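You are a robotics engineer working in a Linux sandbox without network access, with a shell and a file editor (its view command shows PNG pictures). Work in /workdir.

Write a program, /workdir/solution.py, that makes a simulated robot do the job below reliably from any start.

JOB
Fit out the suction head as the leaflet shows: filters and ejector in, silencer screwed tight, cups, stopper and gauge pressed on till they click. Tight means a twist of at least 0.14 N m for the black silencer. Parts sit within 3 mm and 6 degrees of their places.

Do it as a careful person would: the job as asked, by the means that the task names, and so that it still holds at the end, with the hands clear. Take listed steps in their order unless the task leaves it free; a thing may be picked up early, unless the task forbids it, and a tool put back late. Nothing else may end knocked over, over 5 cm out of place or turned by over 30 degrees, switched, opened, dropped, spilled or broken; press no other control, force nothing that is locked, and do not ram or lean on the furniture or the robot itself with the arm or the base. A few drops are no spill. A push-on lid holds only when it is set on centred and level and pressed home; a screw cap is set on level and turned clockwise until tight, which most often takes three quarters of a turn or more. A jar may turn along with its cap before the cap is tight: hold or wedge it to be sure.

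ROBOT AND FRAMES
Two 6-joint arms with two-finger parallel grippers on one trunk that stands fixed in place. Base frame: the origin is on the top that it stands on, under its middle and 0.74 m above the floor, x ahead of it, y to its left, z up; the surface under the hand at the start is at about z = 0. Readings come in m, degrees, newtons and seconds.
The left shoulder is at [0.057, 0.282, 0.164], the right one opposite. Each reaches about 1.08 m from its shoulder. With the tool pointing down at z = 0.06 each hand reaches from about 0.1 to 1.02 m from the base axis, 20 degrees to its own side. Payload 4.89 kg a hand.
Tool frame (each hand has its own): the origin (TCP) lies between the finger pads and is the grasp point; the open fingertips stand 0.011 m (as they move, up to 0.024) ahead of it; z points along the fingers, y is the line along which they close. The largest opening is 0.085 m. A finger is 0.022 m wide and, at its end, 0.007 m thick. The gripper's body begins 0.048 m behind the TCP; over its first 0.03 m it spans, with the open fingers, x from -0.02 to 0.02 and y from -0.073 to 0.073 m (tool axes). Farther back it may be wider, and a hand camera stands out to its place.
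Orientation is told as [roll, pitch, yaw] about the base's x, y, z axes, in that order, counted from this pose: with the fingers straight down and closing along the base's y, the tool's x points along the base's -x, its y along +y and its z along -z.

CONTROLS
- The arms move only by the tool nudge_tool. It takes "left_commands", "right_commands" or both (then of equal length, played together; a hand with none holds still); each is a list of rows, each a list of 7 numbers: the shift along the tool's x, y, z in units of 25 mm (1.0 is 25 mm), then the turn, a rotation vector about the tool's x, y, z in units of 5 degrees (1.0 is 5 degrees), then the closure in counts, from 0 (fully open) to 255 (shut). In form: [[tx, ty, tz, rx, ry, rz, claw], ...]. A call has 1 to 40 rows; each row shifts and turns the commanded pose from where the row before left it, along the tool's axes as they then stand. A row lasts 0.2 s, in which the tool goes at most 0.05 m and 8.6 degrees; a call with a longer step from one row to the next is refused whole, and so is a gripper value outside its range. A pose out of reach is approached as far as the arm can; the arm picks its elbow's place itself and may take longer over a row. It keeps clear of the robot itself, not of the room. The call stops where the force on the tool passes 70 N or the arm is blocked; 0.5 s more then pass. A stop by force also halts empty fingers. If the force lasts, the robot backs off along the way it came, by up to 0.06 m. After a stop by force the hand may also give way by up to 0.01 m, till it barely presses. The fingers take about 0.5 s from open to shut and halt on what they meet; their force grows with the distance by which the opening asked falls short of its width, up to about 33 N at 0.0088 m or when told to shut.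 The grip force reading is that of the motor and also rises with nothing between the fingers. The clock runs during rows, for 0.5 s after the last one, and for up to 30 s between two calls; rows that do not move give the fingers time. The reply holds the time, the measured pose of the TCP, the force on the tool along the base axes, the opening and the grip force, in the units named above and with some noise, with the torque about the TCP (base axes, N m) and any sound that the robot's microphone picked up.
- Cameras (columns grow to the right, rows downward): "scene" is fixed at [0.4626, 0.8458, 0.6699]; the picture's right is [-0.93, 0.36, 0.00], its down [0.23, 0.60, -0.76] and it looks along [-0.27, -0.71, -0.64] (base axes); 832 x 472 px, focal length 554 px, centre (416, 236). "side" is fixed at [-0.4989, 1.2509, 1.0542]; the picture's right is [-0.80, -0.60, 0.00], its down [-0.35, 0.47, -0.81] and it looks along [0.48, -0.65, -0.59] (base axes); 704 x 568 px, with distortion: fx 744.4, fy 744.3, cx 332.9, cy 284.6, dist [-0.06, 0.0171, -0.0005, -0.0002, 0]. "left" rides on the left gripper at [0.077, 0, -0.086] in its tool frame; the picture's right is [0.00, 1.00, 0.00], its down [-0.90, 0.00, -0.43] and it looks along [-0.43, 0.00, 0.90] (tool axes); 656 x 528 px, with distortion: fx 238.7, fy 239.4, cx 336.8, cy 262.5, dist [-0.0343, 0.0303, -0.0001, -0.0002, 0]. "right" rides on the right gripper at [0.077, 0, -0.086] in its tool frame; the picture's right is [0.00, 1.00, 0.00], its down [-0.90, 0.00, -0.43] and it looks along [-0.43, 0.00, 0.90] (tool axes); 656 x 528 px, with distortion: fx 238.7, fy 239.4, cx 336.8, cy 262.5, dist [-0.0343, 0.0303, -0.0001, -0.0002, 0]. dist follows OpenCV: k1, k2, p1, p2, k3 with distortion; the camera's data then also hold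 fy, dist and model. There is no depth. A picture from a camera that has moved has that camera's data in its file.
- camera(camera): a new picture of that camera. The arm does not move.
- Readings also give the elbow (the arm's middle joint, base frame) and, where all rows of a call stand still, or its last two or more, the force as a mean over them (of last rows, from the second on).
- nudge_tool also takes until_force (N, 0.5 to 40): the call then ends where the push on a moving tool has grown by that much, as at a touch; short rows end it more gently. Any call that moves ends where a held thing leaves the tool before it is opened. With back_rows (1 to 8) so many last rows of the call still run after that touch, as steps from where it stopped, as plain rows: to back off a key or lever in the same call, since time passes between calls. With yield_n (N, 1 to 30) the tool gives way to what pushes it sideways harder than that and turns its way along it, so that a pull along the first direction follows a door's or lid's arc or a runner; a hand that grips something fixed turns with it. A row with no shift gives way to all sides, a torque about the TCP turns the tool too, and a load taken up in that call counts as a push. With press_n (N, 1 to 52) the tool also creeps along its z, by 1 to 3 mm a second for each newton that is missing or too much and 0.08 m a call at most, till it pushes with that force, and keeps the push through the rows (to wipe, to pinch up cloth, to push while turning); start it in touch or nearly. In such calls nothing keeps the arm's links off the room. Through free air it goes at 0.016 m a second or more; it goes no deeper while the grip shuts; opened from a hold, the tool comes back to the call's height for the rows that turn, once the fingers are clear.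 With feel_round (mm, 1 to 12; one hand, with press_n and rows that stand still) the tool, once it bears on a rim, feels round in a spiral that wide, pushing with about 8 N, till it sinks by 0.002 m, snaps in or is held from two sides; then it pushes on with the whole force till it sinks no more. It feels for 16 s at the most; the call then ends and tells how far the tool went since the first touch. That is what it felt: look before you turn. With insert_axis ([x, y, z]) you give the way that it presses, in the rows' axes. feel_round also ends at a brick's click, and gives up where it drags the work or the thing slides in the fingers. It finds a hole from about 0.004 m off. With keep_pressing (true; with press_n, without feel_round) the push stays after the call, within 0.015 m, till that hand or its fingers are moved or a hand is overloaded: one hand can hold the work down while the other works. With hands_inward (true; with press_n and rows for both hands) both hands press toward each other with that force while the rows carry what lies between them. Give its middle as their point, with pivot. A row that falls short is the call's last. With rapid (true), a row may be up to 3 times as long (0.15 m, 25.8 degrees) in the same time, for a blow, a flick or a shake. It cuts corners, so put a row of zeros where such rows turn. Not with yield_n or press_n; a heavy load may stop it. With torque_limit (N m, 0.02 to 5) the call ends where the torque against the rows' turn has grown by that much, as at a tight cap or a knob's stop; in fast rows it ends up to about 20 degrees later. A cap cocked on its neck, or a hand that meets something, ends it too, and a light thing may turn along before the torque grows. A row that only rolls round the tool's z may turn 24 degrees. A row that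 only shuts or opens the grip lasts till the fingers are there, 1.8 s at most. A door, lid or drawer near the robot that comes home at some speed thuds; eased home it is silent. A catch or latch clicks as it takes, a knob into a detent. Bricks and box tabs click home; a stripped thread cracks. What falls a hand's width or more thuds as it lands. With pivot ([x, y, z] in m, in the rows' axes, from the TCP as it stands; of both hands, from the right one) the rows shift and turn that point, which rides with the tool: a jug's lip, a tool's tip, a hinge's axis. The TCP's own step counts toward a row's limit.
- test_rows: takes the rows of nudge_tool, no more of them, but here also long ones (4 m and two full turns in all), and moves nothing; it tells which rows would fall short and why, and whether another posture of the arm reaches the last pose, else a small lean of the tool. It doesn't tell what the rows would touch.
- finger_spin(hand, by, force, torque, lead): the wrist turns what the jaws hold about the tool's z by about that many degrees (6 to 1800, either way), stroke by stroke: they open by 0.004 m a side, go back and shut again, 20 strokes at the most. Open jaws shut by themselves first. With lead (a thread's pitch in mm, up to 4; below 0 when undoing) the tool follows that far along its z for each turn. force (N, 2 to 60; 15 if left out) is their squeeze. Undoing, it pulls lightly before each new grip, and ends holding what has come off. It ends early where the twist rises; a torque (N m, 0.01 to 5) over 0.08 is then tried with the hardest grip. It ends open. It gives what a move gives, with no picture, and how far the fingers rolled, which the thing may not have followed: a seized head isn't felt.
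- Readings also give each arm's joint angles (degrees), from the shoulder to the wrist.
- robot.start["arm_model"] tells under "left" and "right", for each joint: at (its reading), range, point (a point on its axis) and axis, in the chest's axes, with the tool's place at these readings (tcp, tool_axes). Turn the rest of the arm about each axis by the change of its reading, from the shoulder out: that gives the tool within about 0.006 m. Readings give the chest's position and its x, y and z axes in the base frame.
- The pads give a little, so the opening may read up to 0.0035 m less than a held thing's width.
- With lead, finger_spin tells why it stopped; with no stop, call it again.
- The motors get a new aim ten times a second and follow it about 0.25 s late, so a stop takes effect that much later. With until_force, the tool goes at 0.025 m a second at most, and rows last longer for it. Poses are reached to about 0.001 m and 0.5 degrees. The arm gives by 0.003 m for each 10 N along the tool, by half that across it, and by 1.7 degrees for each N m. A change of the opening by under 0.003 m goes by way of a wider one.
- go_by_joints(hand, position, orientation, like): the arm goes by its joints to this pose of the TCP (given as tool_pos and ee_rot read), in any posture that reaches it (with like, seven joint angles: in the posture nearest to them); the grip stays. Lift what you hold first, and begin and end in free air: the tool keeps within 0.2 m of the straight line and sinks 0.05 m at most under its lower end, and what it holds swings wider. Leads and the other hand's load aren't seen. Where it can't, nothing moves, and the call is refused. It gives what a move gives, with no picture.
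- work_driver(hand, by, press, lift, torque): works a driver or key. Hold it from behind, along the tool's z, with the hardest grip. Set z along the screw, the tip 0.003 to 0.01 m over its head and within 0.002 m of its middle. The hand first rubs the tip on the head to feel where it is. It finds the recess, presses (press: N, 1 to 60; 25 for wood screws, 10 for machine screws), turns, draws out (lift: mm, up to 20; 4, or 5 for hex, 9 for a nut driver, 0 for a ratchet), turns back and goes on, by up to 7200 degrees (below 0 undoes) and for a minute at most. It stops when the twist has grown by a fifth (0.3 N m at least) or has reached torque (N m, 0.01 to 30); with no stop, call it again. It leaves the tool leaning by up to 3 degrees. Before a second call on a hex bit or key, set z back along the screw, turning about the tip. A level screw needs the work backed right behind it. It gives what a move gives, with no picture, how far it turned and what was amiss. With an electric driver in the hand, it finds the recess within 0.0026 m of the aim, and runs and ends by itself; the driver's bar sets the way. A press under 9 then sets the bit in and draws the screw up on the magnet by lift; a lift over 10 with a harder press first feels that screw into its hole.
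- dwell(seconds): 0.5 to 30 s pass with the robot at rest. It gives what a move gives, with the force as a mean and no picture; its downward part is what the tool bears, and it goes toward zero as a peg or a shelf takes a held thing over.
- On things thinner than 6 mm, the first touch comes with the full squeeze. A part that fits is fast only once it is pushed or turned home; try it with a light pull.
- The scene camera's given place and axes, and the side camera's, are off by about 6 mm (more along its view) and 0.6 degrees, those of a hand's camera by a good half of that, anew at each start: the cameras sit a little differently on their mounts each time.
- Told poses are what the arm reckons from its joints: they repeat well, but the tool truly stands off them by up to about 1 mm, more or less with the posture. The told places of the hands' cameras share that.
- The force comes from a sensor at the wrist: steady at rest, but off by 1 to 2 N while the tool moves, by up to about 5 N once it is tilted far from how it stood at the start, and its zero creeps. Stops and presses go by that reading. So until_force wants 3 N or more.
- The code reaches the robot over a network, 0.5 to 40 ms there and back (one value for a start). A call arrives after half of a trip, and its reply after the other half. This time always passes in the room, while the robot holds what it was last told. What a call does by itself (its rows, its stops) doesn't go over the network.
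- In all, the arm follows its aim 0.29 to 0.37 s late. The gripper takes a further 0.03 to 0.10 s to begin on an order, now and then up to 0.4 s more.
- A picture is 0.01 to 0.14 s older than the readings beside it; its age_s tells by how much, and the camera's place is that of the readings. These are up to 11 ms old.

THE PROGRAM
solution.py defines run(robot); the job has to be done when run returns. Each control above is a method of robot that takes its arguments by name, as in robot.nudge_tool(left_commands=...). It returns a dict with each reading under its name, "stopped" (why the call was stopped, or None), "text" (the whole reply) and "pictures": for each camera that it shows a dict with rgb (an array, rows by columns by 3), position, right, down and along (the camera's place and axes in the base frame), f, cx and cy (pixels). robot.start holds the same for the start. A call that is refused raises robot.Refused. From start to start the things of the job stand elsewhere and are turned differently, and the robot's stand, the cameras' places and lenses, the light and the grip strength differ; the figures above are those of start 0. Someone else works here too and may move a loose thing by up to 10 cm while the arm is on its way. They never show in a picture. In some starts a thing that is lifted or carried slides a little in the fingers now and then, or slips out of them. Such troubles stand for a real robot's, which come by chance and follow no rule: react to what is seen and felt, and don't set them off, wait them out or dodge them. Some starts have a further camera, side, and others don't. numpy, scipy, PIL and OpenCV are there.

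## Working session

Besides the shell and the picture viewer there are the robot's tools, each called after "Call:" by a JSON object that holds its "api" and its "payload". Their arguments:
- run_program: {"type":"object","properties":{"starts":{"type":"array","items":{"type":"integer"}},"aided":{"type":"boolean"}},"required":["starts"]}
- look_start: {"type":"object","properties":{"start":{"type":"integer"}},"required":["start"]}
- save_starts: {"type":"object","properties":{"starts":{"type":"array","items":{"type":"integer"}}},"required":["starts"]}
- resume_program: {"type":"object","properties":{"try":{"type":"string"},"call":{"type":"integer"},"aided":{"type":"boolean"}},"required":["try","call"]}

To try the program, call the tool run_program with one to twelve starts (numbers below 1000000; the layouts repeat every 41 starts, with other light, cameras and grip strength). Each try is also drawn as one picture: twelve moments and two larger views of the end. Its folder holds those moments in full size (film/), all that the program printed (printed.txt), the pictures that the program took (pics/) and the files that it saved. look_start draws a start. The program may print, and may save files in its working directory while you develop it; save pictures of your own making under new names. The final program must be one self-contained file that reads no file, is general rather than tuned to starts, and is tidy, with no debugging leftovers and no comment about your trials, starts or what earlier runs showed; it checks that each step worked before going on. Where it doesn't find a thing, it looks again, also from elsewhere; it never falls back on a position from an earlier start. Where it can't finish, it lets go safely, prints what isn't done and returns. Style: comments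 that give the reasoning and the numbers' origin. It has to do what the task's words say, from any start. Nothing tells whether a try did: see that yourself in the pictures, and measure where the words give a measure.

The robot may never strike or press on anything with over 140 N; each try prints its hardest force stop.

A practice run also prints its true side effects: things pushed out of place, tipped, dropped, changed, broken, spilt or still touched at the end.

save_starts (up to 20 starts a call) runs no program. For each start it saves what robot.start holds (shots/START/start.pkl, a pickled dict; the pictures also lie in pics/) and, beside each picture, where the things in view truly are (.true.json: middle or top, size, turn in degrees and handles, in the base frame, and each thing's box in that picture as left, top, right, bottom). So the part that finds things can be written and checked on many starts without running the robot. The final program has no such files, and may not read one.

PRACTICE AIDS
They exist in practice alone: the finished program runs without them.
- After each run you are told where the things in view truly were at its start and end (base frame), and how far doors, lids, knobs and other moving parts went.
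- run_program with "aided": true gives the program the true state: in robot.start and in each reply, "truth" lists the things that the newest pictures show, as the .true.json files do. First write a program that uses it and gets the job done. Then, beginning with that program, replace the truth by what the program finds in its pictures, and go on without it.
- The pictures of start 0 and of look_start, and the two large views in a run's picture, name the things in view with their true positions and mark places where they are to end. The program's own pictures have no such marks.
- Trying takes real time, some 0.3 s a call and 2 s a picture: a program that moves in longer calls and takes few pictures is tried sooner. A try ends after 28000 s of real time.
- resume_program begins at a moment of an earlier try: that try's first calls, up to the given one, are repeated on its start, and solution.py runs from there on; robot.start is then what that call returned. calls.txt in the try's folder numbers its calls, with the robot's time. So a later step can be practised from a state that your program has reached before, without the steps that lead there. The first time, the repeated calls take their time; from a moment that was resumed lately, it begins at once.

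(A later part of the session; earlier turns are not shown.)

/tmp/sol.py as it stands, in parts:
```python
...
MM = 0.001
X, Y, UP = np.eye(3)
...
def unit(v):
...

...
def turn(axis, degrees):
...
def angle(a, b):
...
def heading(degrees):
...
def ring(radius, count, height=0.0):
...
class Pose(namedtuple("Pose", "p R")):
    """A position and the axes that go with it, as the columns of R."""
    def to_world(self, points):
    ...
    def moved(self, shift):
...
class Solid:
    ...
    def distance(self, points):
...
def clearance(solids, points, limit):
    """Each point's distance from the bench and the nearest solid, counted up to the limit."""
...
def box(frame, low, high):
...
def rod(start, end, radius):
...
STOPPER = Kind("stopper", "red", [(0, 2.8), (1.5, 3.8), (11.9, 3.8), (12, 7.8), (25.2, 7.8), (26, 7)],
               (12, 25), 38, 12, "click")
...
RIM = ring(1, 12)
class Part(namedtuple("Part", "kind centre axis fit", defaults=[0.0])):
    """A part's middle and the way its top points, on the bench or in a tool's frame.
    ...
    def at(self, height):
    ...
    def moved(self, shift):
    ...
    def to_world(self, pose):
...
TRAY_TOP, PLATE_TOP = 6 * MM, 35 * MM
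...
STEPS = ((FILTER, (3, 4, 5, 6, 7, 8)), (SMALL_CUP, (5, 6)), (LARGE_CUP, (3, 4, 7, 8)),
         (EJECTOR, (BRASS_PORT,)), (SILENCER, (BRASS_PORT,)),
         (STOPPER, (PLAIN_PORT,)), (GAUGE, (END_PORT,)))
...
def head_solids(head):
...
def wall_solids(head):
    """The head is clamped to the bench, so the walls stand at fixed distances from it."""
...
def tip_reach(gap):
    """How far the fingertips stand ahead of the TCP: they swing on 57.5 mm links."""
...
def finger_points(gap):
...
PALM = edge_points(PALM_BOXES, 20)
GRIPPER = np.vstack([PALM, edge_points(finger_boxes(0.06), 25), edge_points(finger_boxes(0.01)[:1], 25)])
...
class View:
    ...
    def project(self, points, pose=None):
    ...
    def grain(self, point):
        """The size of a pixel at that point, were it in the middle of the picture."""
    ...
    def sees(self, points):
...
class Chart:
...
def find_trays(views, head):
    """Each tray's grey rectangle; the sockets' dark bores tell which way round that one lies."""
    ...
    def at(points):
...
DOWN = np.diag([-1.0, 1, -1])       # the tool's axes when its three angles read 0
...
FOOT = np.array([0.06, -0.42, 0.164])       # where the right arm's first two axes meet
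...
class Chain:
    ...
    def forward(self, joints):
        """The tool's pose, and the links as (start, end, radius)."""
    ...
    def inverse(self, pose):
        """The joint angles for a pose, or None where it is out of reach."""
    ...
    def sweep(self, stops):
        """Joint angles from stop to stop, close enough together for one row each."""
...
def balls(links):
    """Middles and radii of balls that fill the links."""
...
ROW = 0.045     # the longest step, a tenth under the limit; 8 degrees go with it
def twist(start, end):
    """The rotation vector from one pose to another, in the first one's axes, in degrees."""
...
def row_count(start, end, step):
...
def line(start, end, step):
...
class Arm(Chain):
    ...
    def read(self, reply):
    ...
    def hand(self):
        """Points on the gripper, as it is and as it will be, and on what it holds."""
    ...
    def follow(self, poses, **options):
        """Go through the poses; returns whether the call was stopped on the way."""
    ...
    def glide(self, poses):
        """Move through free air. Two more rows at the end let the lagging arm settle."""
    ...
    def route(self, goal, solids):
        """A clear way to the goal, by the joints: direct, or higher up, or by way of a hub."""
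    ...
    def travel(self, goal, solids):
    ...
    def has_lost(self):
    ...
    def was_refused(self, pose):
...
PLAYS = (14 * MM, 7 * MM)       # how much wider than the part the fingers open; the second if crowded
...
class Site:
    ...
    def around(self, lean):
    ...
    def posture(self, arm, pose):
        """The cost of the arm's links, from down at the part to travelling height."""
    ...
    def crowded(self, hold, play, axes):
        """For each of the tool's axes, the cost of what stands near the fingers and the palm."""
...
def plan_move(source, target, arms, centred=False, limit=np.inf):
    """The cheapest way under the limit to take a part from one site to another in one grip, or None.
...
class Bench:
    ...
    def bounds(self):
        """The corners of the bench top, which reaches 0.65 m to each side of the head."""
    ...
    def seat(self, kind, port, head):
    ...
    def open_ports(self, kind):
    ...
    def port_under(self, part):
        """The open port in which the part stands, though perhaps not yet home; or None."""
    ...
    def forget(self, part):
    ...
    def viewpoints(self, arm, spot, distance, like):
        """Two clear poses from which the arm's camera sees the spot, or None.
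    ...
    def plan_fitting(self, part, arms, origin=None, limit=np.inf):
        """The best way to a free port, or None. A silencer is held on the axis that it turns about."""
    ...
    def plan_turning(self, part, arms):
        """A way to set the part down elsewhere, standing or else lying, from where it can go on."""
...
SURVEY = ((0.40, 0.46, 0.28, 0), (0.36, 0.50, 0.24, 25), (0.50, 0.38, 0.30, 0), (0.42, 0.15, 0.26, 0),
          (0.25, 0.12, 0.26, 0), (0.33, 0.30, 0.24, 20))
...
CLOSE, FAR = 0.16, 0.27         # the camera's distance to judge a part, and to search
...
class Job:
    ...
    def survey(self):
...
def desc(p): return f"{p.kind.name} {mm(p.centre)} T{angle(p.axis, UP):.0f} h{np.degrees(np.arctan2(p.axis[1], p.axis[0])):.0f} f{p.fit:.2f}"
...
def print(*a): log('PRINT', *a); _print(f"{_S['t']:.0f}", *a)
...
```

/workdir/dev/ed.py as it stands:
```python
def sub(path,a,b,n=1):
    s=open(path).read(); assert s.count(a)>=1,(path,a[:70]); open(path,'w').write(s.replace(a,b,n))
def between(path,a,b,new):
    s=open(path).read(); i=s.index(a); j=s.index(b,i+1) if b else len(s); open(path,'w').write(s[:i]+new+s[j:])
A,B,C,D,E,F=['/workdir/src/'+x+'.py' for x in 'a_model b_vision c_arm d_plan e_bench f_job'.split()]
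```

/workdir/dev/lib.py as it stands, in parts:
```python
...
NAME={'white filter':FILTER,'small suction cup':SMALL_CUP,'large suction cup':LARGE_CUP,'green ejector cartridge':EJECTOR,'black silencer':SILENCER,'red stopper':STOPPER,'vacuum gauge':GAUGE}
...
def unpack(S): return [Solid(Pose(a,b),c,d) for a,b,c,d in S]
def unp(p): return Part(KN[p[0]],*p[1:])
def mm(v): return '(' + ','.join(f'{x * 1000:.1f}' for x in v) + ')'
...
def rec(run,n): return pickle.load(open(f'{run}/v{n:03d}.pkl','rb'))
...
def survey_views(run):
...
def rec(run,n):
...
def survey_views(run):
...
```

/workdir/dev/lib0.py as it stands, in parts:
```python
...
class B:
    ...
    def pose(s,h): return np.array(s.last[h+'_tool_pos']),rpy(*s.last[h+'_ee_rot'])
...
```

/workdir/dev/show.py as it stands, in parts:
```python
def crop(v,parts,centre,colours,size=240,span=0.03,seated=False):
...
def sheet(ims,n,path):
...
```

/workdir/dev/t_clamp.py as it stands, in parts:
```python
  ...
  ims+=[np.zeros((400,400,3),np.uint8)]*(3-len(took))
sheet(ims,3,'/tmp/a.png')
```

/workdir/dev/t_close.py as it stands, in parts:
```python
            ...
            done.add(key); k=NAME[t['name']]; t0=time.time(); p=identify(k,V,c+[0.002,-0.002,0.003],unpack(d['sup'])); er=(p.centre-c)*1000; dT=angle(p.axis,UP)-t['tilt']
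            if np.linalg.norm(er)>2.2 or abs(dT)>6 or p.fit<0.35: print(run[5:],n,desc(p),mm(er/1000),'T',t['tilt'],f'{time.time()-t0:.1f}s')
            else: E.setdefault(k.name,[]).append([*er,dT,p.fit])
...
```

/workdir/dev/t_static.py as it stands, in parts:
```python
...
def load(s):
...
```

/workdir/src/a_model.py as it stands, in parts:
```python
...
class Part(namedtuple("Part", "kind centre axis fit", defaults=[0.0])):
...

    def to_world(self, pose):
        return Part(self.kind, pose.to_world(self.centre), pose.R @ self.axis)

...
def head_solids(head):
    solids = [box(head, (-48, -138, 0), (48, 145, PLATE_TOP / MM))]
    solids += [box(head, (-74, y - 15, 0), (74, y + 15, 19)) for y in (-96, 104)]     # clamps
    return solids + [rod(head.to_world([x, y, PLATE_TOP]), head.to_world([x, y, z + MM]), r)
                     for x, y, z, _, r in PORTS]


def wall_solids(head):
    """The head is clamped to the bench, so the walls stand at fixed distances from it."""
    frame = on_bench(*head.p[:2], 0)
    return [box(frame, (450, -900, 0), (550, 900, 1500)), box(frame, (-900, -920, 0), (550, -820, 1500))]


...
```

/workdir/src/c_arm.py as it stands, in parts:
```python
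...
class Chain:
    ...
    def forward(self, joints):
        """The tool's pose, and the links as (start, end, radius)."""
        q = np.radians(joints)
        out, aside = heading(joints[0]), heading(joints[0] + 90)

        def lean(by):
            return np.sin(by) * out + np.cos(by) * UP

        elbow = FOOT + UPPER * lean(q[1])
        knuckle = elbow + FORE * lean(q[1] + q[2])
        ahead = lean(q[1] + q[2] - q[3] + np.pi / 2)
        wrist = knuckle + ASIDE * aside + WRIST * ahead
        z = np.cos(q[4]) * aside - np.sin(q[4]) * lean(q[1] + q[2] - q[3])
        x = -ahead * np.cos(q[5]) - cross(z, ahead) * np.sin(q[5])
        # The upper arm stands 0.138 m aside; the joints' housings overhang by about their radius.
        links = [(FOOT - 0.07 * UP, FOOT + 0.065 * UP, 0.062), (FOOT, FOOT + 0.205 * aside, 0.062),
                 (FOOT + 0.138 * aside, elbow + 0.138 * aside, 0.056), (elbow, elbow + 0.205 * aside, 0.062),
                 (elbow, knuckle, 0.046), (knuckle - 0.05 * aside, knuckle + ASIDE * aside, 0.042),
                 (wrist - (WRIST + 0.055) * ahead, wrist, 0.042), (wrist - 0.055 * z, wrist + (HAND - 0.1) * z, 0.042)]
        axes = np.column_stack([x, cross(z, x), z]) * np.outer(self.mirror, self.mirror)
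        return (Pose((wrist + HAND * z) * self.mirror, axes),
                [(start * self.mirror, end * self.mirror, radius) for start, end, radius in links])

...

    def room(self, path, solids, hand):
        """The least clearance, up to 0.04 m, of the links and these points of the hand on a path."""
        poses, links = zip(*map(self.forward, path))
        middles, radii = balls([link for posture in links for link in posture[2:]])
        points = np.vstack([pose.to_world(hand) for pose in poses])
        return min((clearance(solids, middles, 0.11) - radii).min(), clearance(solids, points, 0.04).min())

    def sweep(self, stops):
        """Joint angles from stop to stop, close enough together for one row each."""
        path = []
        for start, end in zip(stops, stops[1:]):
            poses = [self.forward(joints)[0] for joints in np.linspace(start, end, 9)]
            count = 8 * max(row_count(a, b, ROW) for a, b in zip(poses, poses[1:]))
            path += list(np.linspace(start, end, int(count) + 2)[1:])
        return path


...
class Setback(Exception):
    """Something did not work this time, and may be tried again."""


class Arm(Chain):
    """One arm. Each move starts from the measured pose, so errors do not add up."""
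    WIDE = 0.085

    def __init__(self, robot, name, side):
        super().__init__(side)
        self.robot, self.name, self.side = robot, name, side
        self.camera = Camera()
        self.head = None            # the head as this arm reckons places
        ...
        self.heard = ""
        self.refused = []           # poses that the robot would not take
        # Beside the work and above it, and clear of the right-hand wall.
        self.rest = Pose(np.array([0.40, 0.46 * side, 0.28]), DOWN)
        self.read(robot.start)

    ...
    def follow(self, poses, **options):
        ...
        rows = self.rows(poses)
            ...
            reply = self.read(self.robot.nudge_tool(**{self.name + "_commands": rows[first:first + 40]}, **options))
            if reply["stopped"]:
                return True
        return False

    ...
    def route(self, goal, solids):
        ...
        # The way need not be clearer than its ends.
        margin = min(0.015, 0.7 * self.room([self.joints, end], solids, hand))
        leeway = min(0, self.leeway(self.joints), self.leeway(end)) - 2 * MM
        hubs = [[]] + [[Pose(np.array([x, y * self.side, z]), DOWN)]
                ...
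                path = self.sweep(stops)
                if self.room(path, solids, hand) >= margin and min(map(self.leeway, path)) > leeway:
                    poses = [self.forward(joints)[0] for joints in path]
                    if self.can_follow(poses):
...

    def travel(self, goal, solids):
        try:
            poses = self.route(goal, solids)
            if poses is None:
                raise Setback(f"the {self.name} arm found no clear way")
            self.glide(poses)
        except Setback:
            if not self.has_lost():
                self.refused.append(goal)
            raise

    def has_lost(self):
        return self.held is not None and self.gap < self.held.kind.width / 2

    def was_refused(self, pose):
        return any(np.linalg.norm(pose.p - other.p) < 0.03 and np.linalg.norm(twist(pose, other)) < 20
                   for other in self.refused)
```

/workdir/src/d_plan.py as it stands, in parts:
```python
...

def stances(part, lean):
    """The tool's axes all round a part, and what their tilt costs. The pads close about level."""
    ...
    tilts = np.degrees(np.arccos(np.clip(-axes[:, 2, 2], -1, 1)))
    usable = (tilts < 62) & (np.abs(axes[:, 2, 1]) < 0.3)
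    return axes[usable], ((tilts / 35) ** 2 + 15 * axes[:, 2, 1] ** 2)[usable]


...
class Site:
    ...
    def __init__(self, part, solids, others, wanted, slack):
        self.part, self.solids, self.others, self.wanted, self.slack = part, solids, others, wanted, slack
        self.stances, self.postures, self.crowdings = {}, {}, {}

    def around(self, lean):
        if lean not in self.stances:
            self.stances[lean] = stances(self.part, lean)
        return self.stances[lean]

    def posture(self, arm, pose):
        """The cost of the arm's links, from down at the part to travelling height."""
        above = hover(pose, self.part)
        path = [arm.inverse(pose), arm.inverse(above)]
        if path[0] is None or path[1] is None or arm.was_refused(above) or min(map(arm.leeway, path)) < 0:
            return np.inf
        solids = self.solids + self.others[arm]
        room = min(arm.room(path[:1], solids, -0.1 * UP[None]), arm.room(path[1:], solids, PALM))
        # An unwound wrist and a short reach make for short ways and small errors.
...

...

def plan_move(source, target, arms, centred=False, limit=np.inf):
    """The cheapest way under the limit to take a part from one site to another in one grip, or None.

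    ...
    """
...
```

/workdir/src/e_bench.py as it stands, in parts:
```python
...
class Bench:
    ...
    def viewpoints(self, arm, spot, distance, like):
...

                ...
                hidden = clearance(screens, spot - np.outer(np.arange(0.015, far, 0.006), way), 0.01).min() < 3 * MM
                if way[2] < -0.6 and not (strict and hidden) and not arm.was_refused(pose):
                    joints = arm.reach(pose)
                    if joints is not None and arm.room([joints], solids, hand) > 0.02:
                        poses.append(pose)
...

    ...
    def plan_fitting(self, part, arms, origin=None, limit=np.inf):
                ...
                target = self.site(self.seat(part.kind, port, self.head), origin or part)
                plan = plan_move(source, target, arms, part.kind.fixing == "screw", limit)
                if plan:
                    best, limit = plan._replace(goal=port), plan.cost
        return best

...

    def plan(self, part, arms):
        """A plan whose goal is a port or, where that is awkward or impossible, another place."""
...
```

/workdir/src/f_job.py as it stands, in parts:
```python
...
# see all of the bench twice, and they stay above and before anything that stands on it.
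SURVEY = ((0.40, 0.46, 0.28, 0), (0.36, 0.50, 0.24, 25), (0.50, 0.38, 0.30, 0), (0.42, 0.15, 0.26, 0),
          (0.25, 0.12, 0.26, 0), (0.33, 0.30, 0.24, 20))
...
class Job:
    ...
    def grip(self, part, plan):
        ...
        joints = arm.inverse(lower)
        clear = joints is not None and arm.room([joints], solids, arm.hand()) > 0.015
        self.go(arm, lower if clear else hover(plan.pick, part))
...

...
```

```bash
cd /workdir && export OMP_NUM_THREADS=1 && cp -r src src_013 && python - <<'EOF'
exec(open('dev/ed.py').read())
sub(A,'''    solids = [box(head, (-48, -138, 0), (48, 145, PLATE_TOP / MM))]
    solids += [box(head, (-74, y - 15, 0), (74, y + 15, 19)) for y in (-96, 104)]     # clamps
''','''    """The plate, its clamps and their bolts, and the ports."""
    solids = [box(head, (-47.5, -138, 0), (47.5, 145, PLATE_TOP / MM))]
    for y in (-96.5, 103.5):
        solids.append(box(head, (-68.5, y - 14, 0), (68.5, y + 14, 12.5)))
        solids += [rod(*head.to_world(np.array([(x, y, 0), (x, y, 16)]) * MM), 5.5 * MM) for x in (-58.5, 58.5)]
''')
sub(A,'box(frame, (-900, -920, 0), (550, -820, 1500))','box(frame, (-900, -890, 0), (550, -790, 1500))')
sub(C,'''(FOOT + 0.138 * aside, elbow + 0.138 * aside, 0.056), (elbow, elbow + 0.205 * aside, 0.062),
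                 (elbow, knuckle, 0.046), (knuckle''','''(FOOT + 0.138 * aside, elbow + 0.138 * aside, 0.056),
                 (elbow - 0.04 * aside, elbow + 0.205 * aside, 0.07),
                 (elbow, knuckle, 0.046), (knuckle''')
EOF
cat > /tmp/t.py <<'EOF'
exec(open('/workdir/dev/lib.py').read())
class R: start=pickle.load(open('shots/6/start.pkl','rb'))
j=Job(R); a=j.arms[1]
def miny(pose):
    q=a.inverse(pose); p,L=a.forward(q); 
    ys=[min(s.bounds[0,1] for s in [rod(*l)]) for l in L]
    return np.round(np.array(ys)*1000).astype(int), int(p.to_world(GRIPPER)[:,1].min()*1000)
print('rest',miny(a.rest))
for shift in np.array([(0,0,0),(-0.03,-0.06,-0.02)]):
  for x,y,z,pitch in SURVEY: print(x,y,z,pitch,miny(Pose(([x,y,z]+shift)*[1,-1,1],turn(Y,pitch)@DOWN)))
EOF
python /tmp/t.py; grep -n "leant" runs/013_start15/log.txt | cut -c1-300 | head; grep -c . runs/013_start15/log.txt
```

```text
rest (array([-482, -451, -355, -402, -567, -591, -496, -502]), -532)
0.4 0.46 0.28 0 (array([-482, -451, -355, -402, -567, -591, -496, -502]), -532)
0.36 0.5 0.24 25 (array([-482, -451, -357, -445, -609, -633, -537, -542]), -572)
0.5 0.38 0.3 0 (array([-482, -433, -341, -459, -534, -547, -421, -422]), -451)
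0.42 0.15 0.26 0 (array([-482, -441, -364, -499, -481, -371, -241, -192]), -221)
0.25 0.12 0.26 0 (array([-482, -456, -455, -586, -550, -352, -244, -162]), -192)
0.33 0.3 0.24 20 (array([-482, -422, -338, -457, -476, -482, -342, -342]), -371)
0.4 0.46 0.28 0 (array([-482, -443, -347, -405, -530, -549, -439, -442]), -472)
0.36 0.5 0.24 25 (array([-482, -445, -350, -434, -567, -587, -479, -482]), -512)
0.5 0.38 0.3 0 (array([-482, -425, -338, -458, -491, -498, -362, -362]), -392)
0.42 0.15 0.26 0 (array([-482, -449, -369, -503, -475, -319, -200, -132]), -162)
0.25 0.12 0.26 0 (array([-482, -465, -459, -578, -532, -290, -201, -102]), -132)
0.33 0.3 0.24 20 (array([-482, -429, -357, -487, -484, -441, -302, -282]), -311)
148:227.8   #148 travel<go<pictures<look_at r n14  (112.4,-156.9,111.8) [0.1, 0.3, -77.7] F [-0.3, -0.4, -0.2] gap85.1 stopped in row 13 (right hand): the arm was blocked; the commanded pose is now the measured one {'the right forearm leant on something, up to 33 N': '', 'hardest press of base, trun
149:230.6   #149 feel<recover<pictures<look_at<inspect r n7 {'until_force': 20} (111.8,-145.1,134.6) [-0.4, -0.1, -77.8] F [-0.2, -0.8, -0.5] gap85.1 stopped in row 7 (right hand): the arm was blocked (forearm on something outside); the commanded pose is now t {'the right forearm leant on something,
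921:1612.0   #1039 travel<go<pictures<look_at r n4  (21.5,-163.4,57.5) [-0.2, -0.2, -30.0] F [0.0, 0.9, -0.9] gap85.1  {'the right forearm leant on something, up to 12 N': '', 'hardest press of base, trunk or arm so far': '66 N'} 
974:1711.1   #1105 travel<go<pictures<look_at r n16  (60.3,-215.7,82.4) [-1.8, 23.6, 113.7] F [-1.7, -0.3, -2.0] gap85.1 stopped in row 3 (right hand): the arm was blocked (forearm on something outside); the commanded pose is now t {'the right forearm leant on something, up to 195 N': '', 'hardest p
975:1713.1   #1106 feel<recover<pictures<look_at<inspect r n13 {'until_force': 20} (59.5,-217.3,105.7) [-1.2, 24.1, 113.9] F [-1.2, 0.7, -1.7] gap85.1 stopped in row 8 (right hand): the arm was blocked (forearm on something outside); the commanded pose is now t {'the right forearm leant on something
976:1714.9   #1108 travel<go<pictures<look_at r n16  (59.3,-207.0,109.9) [-0.7, 24.8, 114.2] F [-1.4, -0.3, -2.0] gap85.1 stopped in row 2 (right hand): the arm was blocked (forearm on something outside); the commanded pose is now t {'the right forearm leant on something, up to 79 N': '', 'hardest p
977:1717.1   #1109 feel<recover<pictures<look_at<inspect r n8 {'until_force': 20} (59.1,-207.8,136.3) [-0.1, 25.4, 114.4] F [-1.3, 0.3, -1.7] gap85.1 stopped in row 8 (right hand): the arm was blocked (forearm on something outside); the commanded pose is now t {'the right forearm leant on something,
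978:1721.3   #1111 travel<go<pictures<look_at r n17  (400.0,-460.3,279.0) [0.3, 0.2, 0.1] F [-0.3, 0.3, -1.6] gap85.1  {'the right forearm leant on something, up to 12 N': '', 'hardest press of base, trunk or arm so far': '188 N'} 
1236
```

```bash
cd /workdir && export OMP_NUM_THREADS=1 && python - <<'EOF'
exec(open('dev/ed.py').read())
# ---- arms
between(C,'    def room(self, path, solids, hand):','    def sweep(self, stops):','''    def rooms(self, path, solids, hand):
        """The least clearance on a path, up to 0.04 m, of the links and of these points of the hand."""
        poses, links = zip(*map(self.forward, path))
        middles, radii = balls([link for posture in links for link in posture[2:]])
        points = np.vstack([pose.to_world(hand) for pose in poses])
        return np.array([(clearance(solids, middles, 0.11) - radii).min(), clearance(solids, points, 0.04).min()])

    def room(self, joints, solids, hand):
        return self.rooms([joints], solids, hand).min()

''')
sub(C,'''    """Something did not work this time, and may be tried again."""
''','''    """Something did not work this time, and may be tried again."""


class Refusal(Setback):
    """There is no way to a pose. Nothing has moved, and later plans avoid it."""
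''')
sub(C,'''        self.refused = []           # poses that the robot would not take
''','''        self.refused = []           # poses that it could not get to
        self.free_height = 0.0      # at which its last way through free air ended
''')
sub(C,'''            if reply["stopped"]:
                return True
''','''            if reply["stopped"] or any("leant on" in key for key in reply):
                return True
''')
sub(C,'''        margin = min(0.015, 0.7 * self.room([self.joints, end], solids, hand))
''','''        margins = np.minimum(0.015, self.rooms([self.joints, end], solids, hand) - 2 * MM)
''')
sub(C,'''                if self.room(path, solids, hand) >= margin and min(map(self.leeway, path)) > leeway:
''','''                if (self.rooms(path, solids, hand) >= margins).all() and min(map(self.leeway, path)) > leeway:
''')
between(C,'    def travel(self, goal, solids):','    def has_lost','''    def travel(self, goal, solids):
        """Go there by a clear way. If that is blocked after all, back off the way that it came."""
        start, poses = self.pose, self.route(goal, solids)
        if poses is None:
            self.refused.append(goal)
            raise Refusal(f"the {self.name} arm found no clear way")
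        self.free_height = 0.0
        try:
            self.glide(poses)
        except Setback:
            if not self.has_lost():
                self.refused.append(goal)
                passed = int(np.argmin([row_count(self.pose, pose, ROW) for pose in poses]))
                back = ([start] + poses)[passed::-1][:6]
                self.follow(line(self.pose, back[0], ROW) + back)
            raise
        self.free_height = goal.p[2]

''')
between(C,'    def was_refused(self, pose):',None,'''    def was_refused(self, pose):
        """That also goes for the poses near it, and for the way down from it or up."""
        return any(np.linalg.norm((pose.p - other.p) * [1, 1, 0.25]) < 0.03 and np.linalg.norm(twist(pose, other)) < 20
                   for other in self.refused)
''')
sub(E,'arm.room([joints], solids, hand) > 0.02','arm.room(joints, solids, hand) > 0.02')
sub(F,'arm.room([joints], solids, arm.hand())','arm.room(joints, solids, arm.hand())')
sub(D,'''        room = min(arm.room(path[:1], solids, -0.1 * UP[None]), arm.room(path[1:], solids, PALM))''',
'''        room = min(arm.room(path[0], solids, -0.1 * UP[None]), arm.room(path[1], solids, PALM))''')
sub(F,'(0.36, 0.50, 0.24, 25)','(0.36, 0.47, 0.24, 25)')
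EOF
grep -n "rims()\|def contact" -A0 src/*.py
```

```text
src/a_model.py:277:    return part.moved((place[2] - part.rims()[:, 2].min()) * UP)
--
src/b_vision.py:432:def contact(part, supports):
--
src/b_vision.py:434:    rims = part.rims().reshape(-1, len(RIM), 3)
--
src/c_arm.py:171:            return np.vstack([PALM, finger_points(self.gap), self.held.rims()])
--
src/d_plan.py:48:    return lifted(pose, TRAVEL_HEIGHT - min(part.rims()[:, 2].min(), pose.p[2] - 0.02))
```

```bash
cd /workdir && export OMP_NUM_THREADS=1 && python - <<'EOF'
exec(open('dev/ed.py').read())
# ---- model
sub(A,'''    def to_world(self, pose):
        return Part(''','''    def skin(self):
        """Points on its edges and on the faces between them."""
        rims = self.rims().reshape(-1, len(RIM), 3)
        return np.linspace(rims[:-1], rims[1:], 4).reshape(-1, 3)

    def to_world(self, pose):
        return Part(''')
sub(B,'''    rims = part.rims().reshape(-1, len(RIM), 3)
    skin = np.linspace(rims[:-1], rims[1:], 4).reshape(-1, 3)
''','''    skin = part.skin()
''')
# ---- planner
between(D,'PLAYS = ','def stances','''PLAYS = np.array([14, 7, 4]) * MM       # how much wider than the part the fingers open; less if crowded
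SHUT = 2 * MM       # the opening for pushing

# aim is "fit" or "fasten" (the goal is a port), "turn" (the part as it is to be set down),
# "free" (it is set down wherever it can be) or "shove" (the tool's pose after the push).
Plan = namedtuple("Plan", "cost arm hold play pick goal aim", defaults=[None] * 6)


@functools.lru_cache(None)
def holds(kind, lean, rough):
    """Ways to hold a part that leans so far from the fingers' line, each with its cost.

    A long line of contact keeps the part from turning between the pads. A rough hold is
    only good enough to carry it.
    """
    axis = np.array([np.sin(np.radians(lean)), 0, -np.cos(np.radians(lean))])
    low, high = kind.grip
    along, found = np.outer(np.linspace(low - high, high - low, 41) / 2, axis), []
    for aside, depth in itertools.product((0, -4, 4, -7, 7) + (-11, 11) * rough,
                                          (-4, -1, 1.5) * rough + (3, 4.5, 6, 8, 10, 12)):
        middle = np.array([aside * MM, 0, -depth * MM])
        on_pad = (np.abs((middle + along)[:, 0]) < 10 * MM) & ((middle + along)[:, 2] < -0.5 * MM)
        contact = on_pad.mean() * (high - low)
        if contact > (3 if rough else 6) * MM:
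            centre = middle + tip_reach(kind.width) * UP + (kind.length - low - high) / 2 * axis
            found.append(((max(16 * MM - contact, 0) / (8 * MM)) ** 2 + (aside / 7) ** 2, Part(kind, centre, axis)))
    return found


''')
sub(D,'(np.abs(axes[:, 2, 1]) < 0.3)','(np.abs(axes[:, 2, 1]) < 0.55)')
sub(D,'''        self.stances, self.postures, self.crowdings = {}, {}, {}

''','''        self.stances, self.postures, self.crowdings = {}, {}, {}

    def hemmed(self, shifts):
        """How near the part comes, shifted by each of these, to anything but what it rests on."""
        skin = self.part.skin()
        beside = [solid for solid in self.solids if solid.bounds[1, 2] > skin[:, 2].min() + 3 * MM
                  and solid.distance(self.part.centre) < 0.13]
        return functools.reduce(np.minimum, (solid.distance(skin + shifts[:, None]).min(1) for solid in beside),
                                np.full(len(shifts), 0.02))

''')
sub(D,'arm.was_refused(above)','arm.was_refused(pose)')
between(D,'def plan_move(',None,'''def plan_move(source, target, arms, centred=False, rough=False, limit=np.inf):
    """The cheapest way under the limit to take a part from one site to another in one grip, or None.

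    arms gives each arm's own cost. Holds are tried in the order of the least they can cost.
    A centred hold has the part on the tool's axis.
    """
    options = []
    for lean in [0] if centred else range(-180, 180, 15):
        tilts = [site.around(lean)[1] for site in (source, target)]
        if len(tilts[0]) and len(tilts[1]):
            options += [(cost + tilts[0].min() + tilts[1].min(), cost, tilts[1].min(), hold)
                        for cost, hold in holds(source.part.kind, lean, rough) if not (centred and hold.centre[0])]
    best = Plan(limit)
    for least, cost, put_tilt, hold in sorted(options, key=lambda option: option[0]):
        if least + 1 > best.cost:       # the links and the crowding hardly ever cost less than 1
            break
        for arm, (extra, play) in itertools.product(arms, enumerate(PLAYS[:2 + rough])):
            total = cost + extra + arms[arm]
            pick_cost, pick = source.best(hold, play, arm, best.cost - total - put_tilt)
            if pick:
                total += pick_cost + target.best(hold, min(play, PLAYS[1]), arm, best.cost - total - pick_cost)[0]
                if total < best.cost:
                    best = Plan(total, arm, hold, play, pick, target.part, "turn")
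    return best if best.arm else None


def plan_shove(site, arms):
    """A push with the shut fingers that brings a part out into the open, or None.

    They are set down behind it or, where there is no room for that, on top of it to drag it.
    """
    part, skin, options = site.part, site.part.skin(), []
    fingers, lengths = finger_points(SHUT), np.arange(0, 0.081, 0.004)
    bottom, top = skin[:, 2].min(), skin[:, 2].max()
    for degrees in range(0, 360, 15):
        way, side = heading(degrees), heading(degrees + 90)
        rooms = site.hemmed(np.outer(lengths, way))
        passable = (np.minimum.accumulate(rooms) > min(rooms[0], 0) - 0.5 * MM) & (lengths > 0.015)
        costs = np.where(passable, (0.02 - rooms) / (4 * MM) + lengths / 0.04, np.inf)
        for yaw, pitch, shift in itertools.product(range(0, 360, 90), (0, -25, 25), (0, -6 * MM, 6 * MM)):
            axes = turn(UP, degrees + yaw) @ turn(Y, pitch) @ DOWN
            blade = fingers @ axes.T
            tip = blade[blade[:, 2] < blade[:, 2].min() + 0.1 * MM].mean(0)
            cost = costs.min() + abs(pitch) / 25 + abs(shift) / 0.012
            for height in np.arange(bottom + 3 * MM, top - 3 * MM, 4 * MM):
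                front = ((blade - tip) @ way)[blade[:, 2] - tip[2] < top - height].max()
                back = ((part.centre - skin) @ way)[skin[:, 2] > height].max()
                place = part.centre * [1, 1, 0] + height * UP - (front + back + 3 * MM) * way + shift * side
                options.append((cost + height / top, Pose(place - tip, axes), (lengths[costs.argmin()] + 3 * MM) * way))
            # The arm's give turns 1.5 mm into some 5 N.
            place = skin[skin[:, 2] > top - MM].mean(0) - 1.5 * MM * UP + 3 * MM * way + shift * side
            options.append((cost + 4, Pose(place - tip, axes), lengths[costs.argmin()] * way))
    for cost, start, push in sorted(options, key=lambda option: option[0]):
        way = np.linspace(0 * push, push, 9)[:, None]
        if np.isfinite(cost) and all(clearance(site.solids, start.to_world(points) + way, 0.01).min() > room
                                     for points, room in ((fingers, 2 * MM), (PALM, 6 * MM))):
            for arm in sorted(arms, key=arms.get):
                if np.isfinite(site.posture(arm, start) + site.posture(arm, start.moved(push))):
                    return Plan(cost, arm, pick=start, goal=start.moved(push), aim="shove")
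    return None
''')
# ---- bench
sub(E,'''                plan = plan_move(source, target, arms, part.kind.fixing == "screw", limit)
                if plan:
                    best, limit = plan._replace(goal=port), plan.cost
''','''                plan = plan_move(source, target, arms, part.kind.fixing == "screw", limit=limit)
                if plan:
                    best, limit = plan._replace(goal=port, aim="fit"), plan.cost
''')
between(E,'    def plan(self, part, arms):',None,'''    def plan(self, part, arms, stubborn):
        """What to do with a part: fit it or, where that is awkward or impossible, better how it lies.

        A stubborn part has been tried for in vain, so it is pushed to another place first.
        """
        kind, port, site = part.kind, self.port_under(part), self.site(part, part)
        if port is not None and kind.fixing != "drop":
            # It may be fast already, so it is not pulled out but pressed or turned where it is.
            site = self.site(self.seat(kind, port, self.head).moved((part.at(0)[2] - kind.seat) * UP), part)
            plan = plan_move(site, site, arms, kind.fixing == "screw")
            return plan and plan._replace(goal=port, aim="fasten")
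        shove = stubborn and port is None and plan_shove(site, arms)
        best = shove or self.plan_fitting(part, arms)
        if shove or best and best.cost < self.AWKWARD:
            return best
        detour = self.plan_turning(part, arms)
        if detour and (not best or detour.cost < best.cost - 1):
            best = detour
        if not best or site.hemmed(0 * UP[None])[0] < 0.015:
            rough = plan_move(site, site, arms, rough=True, limit=best.cost - 3 if best else np.inf)
            best = rough._replace(aim="free") if rough else best
        return best or plan_shove(site, arms)
''')
EOF
cat > dev/t_plan.py <<'EOF'
"plan every part of the given layouts from the truth, with the furniture of a surveyed run"
exec(open('dev/lib.py').read())
class R: start=pickle.load(open('shots/6/start.pkl','rb'))
def truth_parts(T,loose):
    out=[]
    for t in T:
        k=NAME[t['name']]; c=np.array(t['centre']); axis=UP
        if t['tilt']>3:
            near=min([p for p in loose if p.kind is k],key=lambda p:np.linalg.norm(p.centre-c)); h=np.degrees(np.arctan2(near.axis[1],near.axis[0]))
            axis=heading(h)*np.sin(np.radians(t['tilt']))+UP*np.cos(np.radians(t['tilt']))
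            if np.linalg.norm(near.centre-c)<0.012 and abs(angle(near.axis,UP)-t['tilt'])<8: c=near.centre
        p=Part(k,c,axis,1.0); out.append(p)
    return out
def scene(run):
    S=pickle.load(open(run+'/survey.pkl','rb')); T={}
    for n in range(24):
        for t in rec(run,n)['truth']: T[t['name'],tuple(t['centre'])]=t
    j=Job(R); b=j.bench; b.head=Pose(*S['head']); b.screens=wall_solids(b.head)+unpack(S['screens'])[2:]
    sup=unpack(S['sup']); b.supports=head_solids(b.head)+sup[next(i for i,s in enumerate(sup+[None]) if i>=12 and (s is None or (not s.is_round and s.pose.p[2]<0.005))):]
    b.loose=truth_parts([t for t in T.values() if t['name'] in NAME],[unp(p) for p in S['loose']])
    return j,b
def dplan(plan):
    if plan is None: return 'NONE'
    if plan.aim=='shove': return f"{plan.arm.name[0]} SHOVE c{plan.cost:.1f} tip{mm(plan.pick.to_world([0,0,tip_reach(SHUT)]))} by{mm(plan.goal.p-plan.pick.p)} tilt{angle(plan.pick.R[:,2],-UP):.0f}"
    return f"{plan.arm.name[0]} {plan.aim} c{plan.cost:.1f} lean{np.degrees(np.arctan2(plan.hold.axis[0],-plan.hold.axis[2])):.0f} play{plan.play*1000:.0f} tilt{angle(plan.pick.R[:,2],-UP):.0f}"+(f' via T{angle(plan.goal.axis,UP):.0f}' if plan.aim=='turn' else '')
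if __name__=='__main__' and 't_plan' in sys.argv[0]:
  for run in sys.argv[1:]:
    j,b=scene(run); o=[]; t00=time.time()
    for kind,ports in STEPS:
        for p in sorted([p for p in b.loose if p.kind is kind],key=lambda p:p.axis[2]):
            t0=time.time(); plan=b.plan(p,dict.fromkeys(j.arms,0),False); dt=time.time()-t0
            view=any(b.viewpoints(a,p.centre,CLOSE,DOWN) for a in j.arms)
            if plan is None or plan.cost>7 or plan.aim!='fit' or dt>6 or not view:
                o.append(f"{kind.name[:5]} {np.round(p.centre[:2]*1000).astype(int)} T{angle(p.axis,UP):.0f} {dt:.0f}s "+('' if view else 'NOVIEW ')+dplan(plan))
            port=plan.goal if plan and plan.aim=='fit' else b.open_ports(kind)[0]
            b.forget(p); b.fitted[kind,port]=b.seat(kind,port,b.head)
    print(run[5:],f'{time.time()-t00:.0f}s','\n    '.join(o),flush=True)
EOF
python dev/t_plan.py runs/013_start{3,12,15} > /tmp/o1 2>&1 & python dev/t_plan.py runs/013_start{17,4,8,9} runs/012_start{0,6,11}; wait; cat /tmp/o1
```

```text
013_start17 5s silen [ 214 -408] T0 0s r turn c1.9 lean-30 play14 tilt30 via T0
    stopp [ 383 -322] T180 1s r free c10.8 lean-150 play14 tilt30
013_start4 4s filte [ 207 -112] T90 1s r free c1.5 lean90 play14 tilt0
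013_start8 3s 
013_start9 5s silen [ 219 -274] T90 0s r turn c1.9 lean-90 play14 tilt15 via T90
012_start0 3s large [290 470] T85 0s l turn c1.1 lean-105 play14 tilt20 via T87
012_start6 4s silen [ 261 -343] T0 0s r turn c0.7 lean-15 play14 tilt15 via T0
013_start3 5s eject [ 456 -180] T90 2s r turn c3.3 lean-90 play14 tilt0 via T90
013_start12 5s gauge [ 277 -112] T47 1s l SHOVE c1.8 tip(304.3,-112.2,3.1) by(-71.0,0.0,0.0) tilt0
013_start15 4s filte [362 -29] T105 1s r free c5.4 lean-90 play14 tilt15Traceback (most recent call last):
  File "/workdir/dev/t_plan.py", line 28, in <module>
    j,b=scene(run); o=[]; t00=time.time()
        ~~~~~^^^^^
  File "/workdir/dev/t_plan.py", line 15, in scene
    S=pickle.load(open(run+'/survey.pkl','rb')); T={}
                  ~~~~^^^^^^^^^^^^^^^^^^^^^^^^
FileNotFoundError: [Errno 2] No such file or directory: 'runs/012_start11/survey.pkl'
```

```bash
cd /workdir && export OMP_NUM_THREADS=1 && cat > /tmp/t.py <<'EOF'
exec(open('dev/t_plan.py').read())
j,b=scene('runs/013_start17')
p=[p for p in b.loose if p.kind is STOPPER][0]; print(desc(p))
for q in b.loose:
    if np.linalg.norm(q.centre-p.centre)<0.08: print('  near',desc(q))
for s in b.supports:
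    if s.distance(p.centre)<0.03: print(mm(s.pose.p),mm(s.half),s.is_round)
site=b.site(p,p)
for lean in (-180,-165,-150):
  axes,c=site.around(lean)
  for cost,h in holds(STOPPER,lean,True)[:9]:
    cr=site.crowded(h,0.007,axes); i=np.argmin(cr+c)
    print(lean,round(cost,1),mm(h.centre),np.round(cr[i],1),[round(site.posture(a,Pose(p.centre-axes[i]@h.centre,axes[i])),1) for a in j.arms])
EOF
python /tmp/t.py; grep -E "stopper" runs/013_start17/log.txt | cut -c1-200| head
```

```text
stopper (382.7,-321.8,18.9) T180 h-82 f1.00
  near filter (438.0,-358.0,18.0) T0 h0 f1.00
  near stopper (382.7,-321.8,18.9) T180 h-82 f1.00
  near gauge (369.8,-279.2,29.3) T12 h140 f1.00
(374.5,-338.2,-2.0) (80.5,102.5,8.0) False
(374.1,-333.8,10.5) (10.0,10.5) True
(420.8,-329.2,10.5) (10.0,10.5) True
-180 1.9 (0.0,0.0,20.0) inf [np.float64(inf), np.float64(0.1)]
-180 1.1 (0.0,0.0,17.5) inf [np.float64(inf), np.float64(0.1)]
-180 0.8 (0.0,0.0,16.0) inf [np.float64(inf), np.float64(0.1)]
-180 0.5 (0.0,0.0,14.5) inf [np.float64(inf), np.float64(0.1)]
-180 0.3 (0.0,0.0,13.0) inf [np.float64(inf), np.float64(0.1)]
-180 0.1 (0.0,0.0,11.0) inf [np.float64(inf), np.float64(0.1)]
-180 0.1 (0.0,0.0,9.0) inf [np.float64(inf), np.float64(0.1)]
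-180 0.1 (0.0,0.0,7.0) inf [np.float64(inf), np.float64(0.1)]
-180 2.2 (-4.0,0.0,20.0) inf [np.float64(inf), np.float64(0.1)]
-165 1.9 (1.4,0.0,20.1) inf [np.float64(inf), np.float64(0.1)]
-165 1.1 (1.4,0.0,17.6) inf [np.float64(inf), np.float64(0.1)]
-165 0.8 (1.4,0.0,16.1) inf [np.float64(inf), np.float64(0.1)]
-165 0.5 (1.4,0.0,14.6) inf [np.float64(inf), np.float64(0.1)]
-165 0.2 (1.4,0.0,13.1) inf [np.float64(inf), np.float64(0.1)]
-165 0.1 (1.4,0.0,11.1) inf [np.float64(inf), np.float64(0.1)]
-165 0.1 (1.4,0.0,9.1) inf [np.float64(inf), np.float64(0.1)]
-165 0.1 (1.4,0.0,7.1) inf [np.float64(inf), np.float64(0.1)]
-165 2.2 (-2.6,0.0,20.1) inf [np.float64(inf), np.float64(0.1)]
-150 2.0 (2.7,0.0,20.7) inf [np.float64(inf), np.float64(0.1)]
-150 1.1 (2.7,0.0,18.2) inf [np.float64(inf), np.float64(0.1)]
-150 0.7 (2.7,0.0,16.7) inf [np.float64(inf), np.float64(0.1)]
-150 0.4 (2.7,0.0,15.2) inf [np.float64(inf), np.float64(0.1)]
-150 0.2 (2.7,0.0,13.7) inf [np.float64(inf), np.float64(0.1)]
-150 0.1 (2.7,0.0,11.7) inf [np.float64(inf), np.float64(0.1)]
-150 0.1 (2.7,0.0,9.7) inf [np.float64(inf), np.float64(0.1)]
-150 0.1 (2.7,0.0,7.7) inf [np.float64(inf), np.float64(0.1)]
-150 2.3 (-1.3,0.0,20.7) inf [np.float64(inf), np.float64(0.1)]
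99.6 SEEN stopper (382.7,-321.8,18.9) T180 h-82 f0.51
99.6 SEEN stopper (368.1,-296.2,48.0) T180 h-51 f0.11
1438.7 CAND stopper (383.1,-317.8,17.6) T0 h0 f0.44
1444.8 INSP stopper (382.9,-321.1,19.7) T176 h97 f0.85 err(-0.1,0.9,0.7) trueT180
1444.8 PRINT Setback: there is no way to grip that stopper.
1461.5 CAND stopper (382.9,-321.1,19.7) T176 h97 f0.85
1467.3 INSP stopper (382.8,-321.0,20.1) T180 h0 f0.62 err(-0.2,1.0,1.1) trueT180
1467.3 PLAN right cost7.8 lean-120 hold(-2.2,0.0,18.7) play7 goal stopper (420.0,-160.0,17.2) T115 h0 f0.00
1488.4 PRINT Setback: the fingers met something beside the stopper.
1492.9 CAND stopper (368.1,-296.2,48.0) T180 h-51 f0.05
```

```bash
cd /workdir && export OMP_NUM_THREADS=1 && cat > dev/t_tray.py <<'EOF'
"t_tray.py [redo] runs: tray models over the best picture of each"
exec(open('dev/lib.py').read())
ims=[]; redo='redo' in sys.argv
for run in [a for a in sys.argv[1:] if a!='redo']:
    S,V,T=survey_views(run); sup=unpack(S['sup']); head=Pose(*S['head'])
    t0=time.time()
    if redo: sup=find_trays(V,head)
    for s in [s for s in sup if not s.is_round and s.pose.p[2]<0.004]:
        if os.environ.get('SOCK') and s.half[0]<0.07: continue
        c=s.pose.p*[1,1,0]; v=min(V,key=lambda v:v.grain(c)*1000+3*(1-v.sees(c+ring(0.09,8)).mean())+angle(unit(c-v.pose.p),-UP)/60)
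        size=400; span=0.14; im=crop(v,[],c,[],size=size,span=span); cc=v.project(c); k=size/(2*span/v.grain(c))
        def ln(P,col): cv2.polylines(im,[(((v.project(P)-cc)*k+size/2)*16).astype(np.int32)],True,col,1,cv2.LINE_AA,4)
        ln(s.pose.to_world(np.array([(1,1,1),(1,-1,1),(-1,-1,1),(-1,1,1)])*s.half),(0,255,0))
        for r in sup:
            if r.is_round and np.linalg.norm(r.pose.p-c)<0.14: ln(r.pose.p+ring(r.half[0],16,r.half[1]),(0,255,255))
        cv2.putText(im,run[9:],(5,20),0,0.6,(255,255,255)); ims.append(im)
        print(run,mm(s.pose.p),round(np.degrees(np.arctan2(s.pose.R[1,0],s.pose.R[0,0])),1),f'{time.time()-t0:.1f}s')
sheet(ims,4,'/tmp/a.png')
EOF
python dev/t_tray.py runs/013_start{17,12,3,4,8,9,15}
```

```text
runs/013_start17 (374.5,-338.2,-2.0) -174.4 0.0s
runs/013_start17 (357.0,225.8,-2.0) 180.0 0.1s
runs/013_start12 (355.2,-231.7,-2.0) 0.4 0.0s
runs/013_start12 (354.5,325.5,-2.0) 0.0 0.1s
runs/013_start3 (354.8,-283.7,-2.0) 0.8 0.0s
runs/013_start3 (355.2,274.0,-2.0) 180.0 0.1s
runs/013_start4 (306.7,-184.0,-2.0) 0.4 0.0s
runs/013_start4 (282.0,369.3,-2.0) -0.8 0.1s
runs/013_start8 (355.0,-132.0,-2.0) -0.4 0.0s
runs/013_start8 (366.0,436.0,-2.0) -6.0 0.1s
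runs/013_start9 (328.2,-269.0,-2.0) 4.5 0.0s
runs/013_start9 (352.2,304.5,-2.0) -8.3 0.1s
runs/013_start15 (354.0,-134.2,-2.0) -0.4 0.0s
runs/013_start15 (355.0,421.3,-2.0) 0.0 0.1s
```

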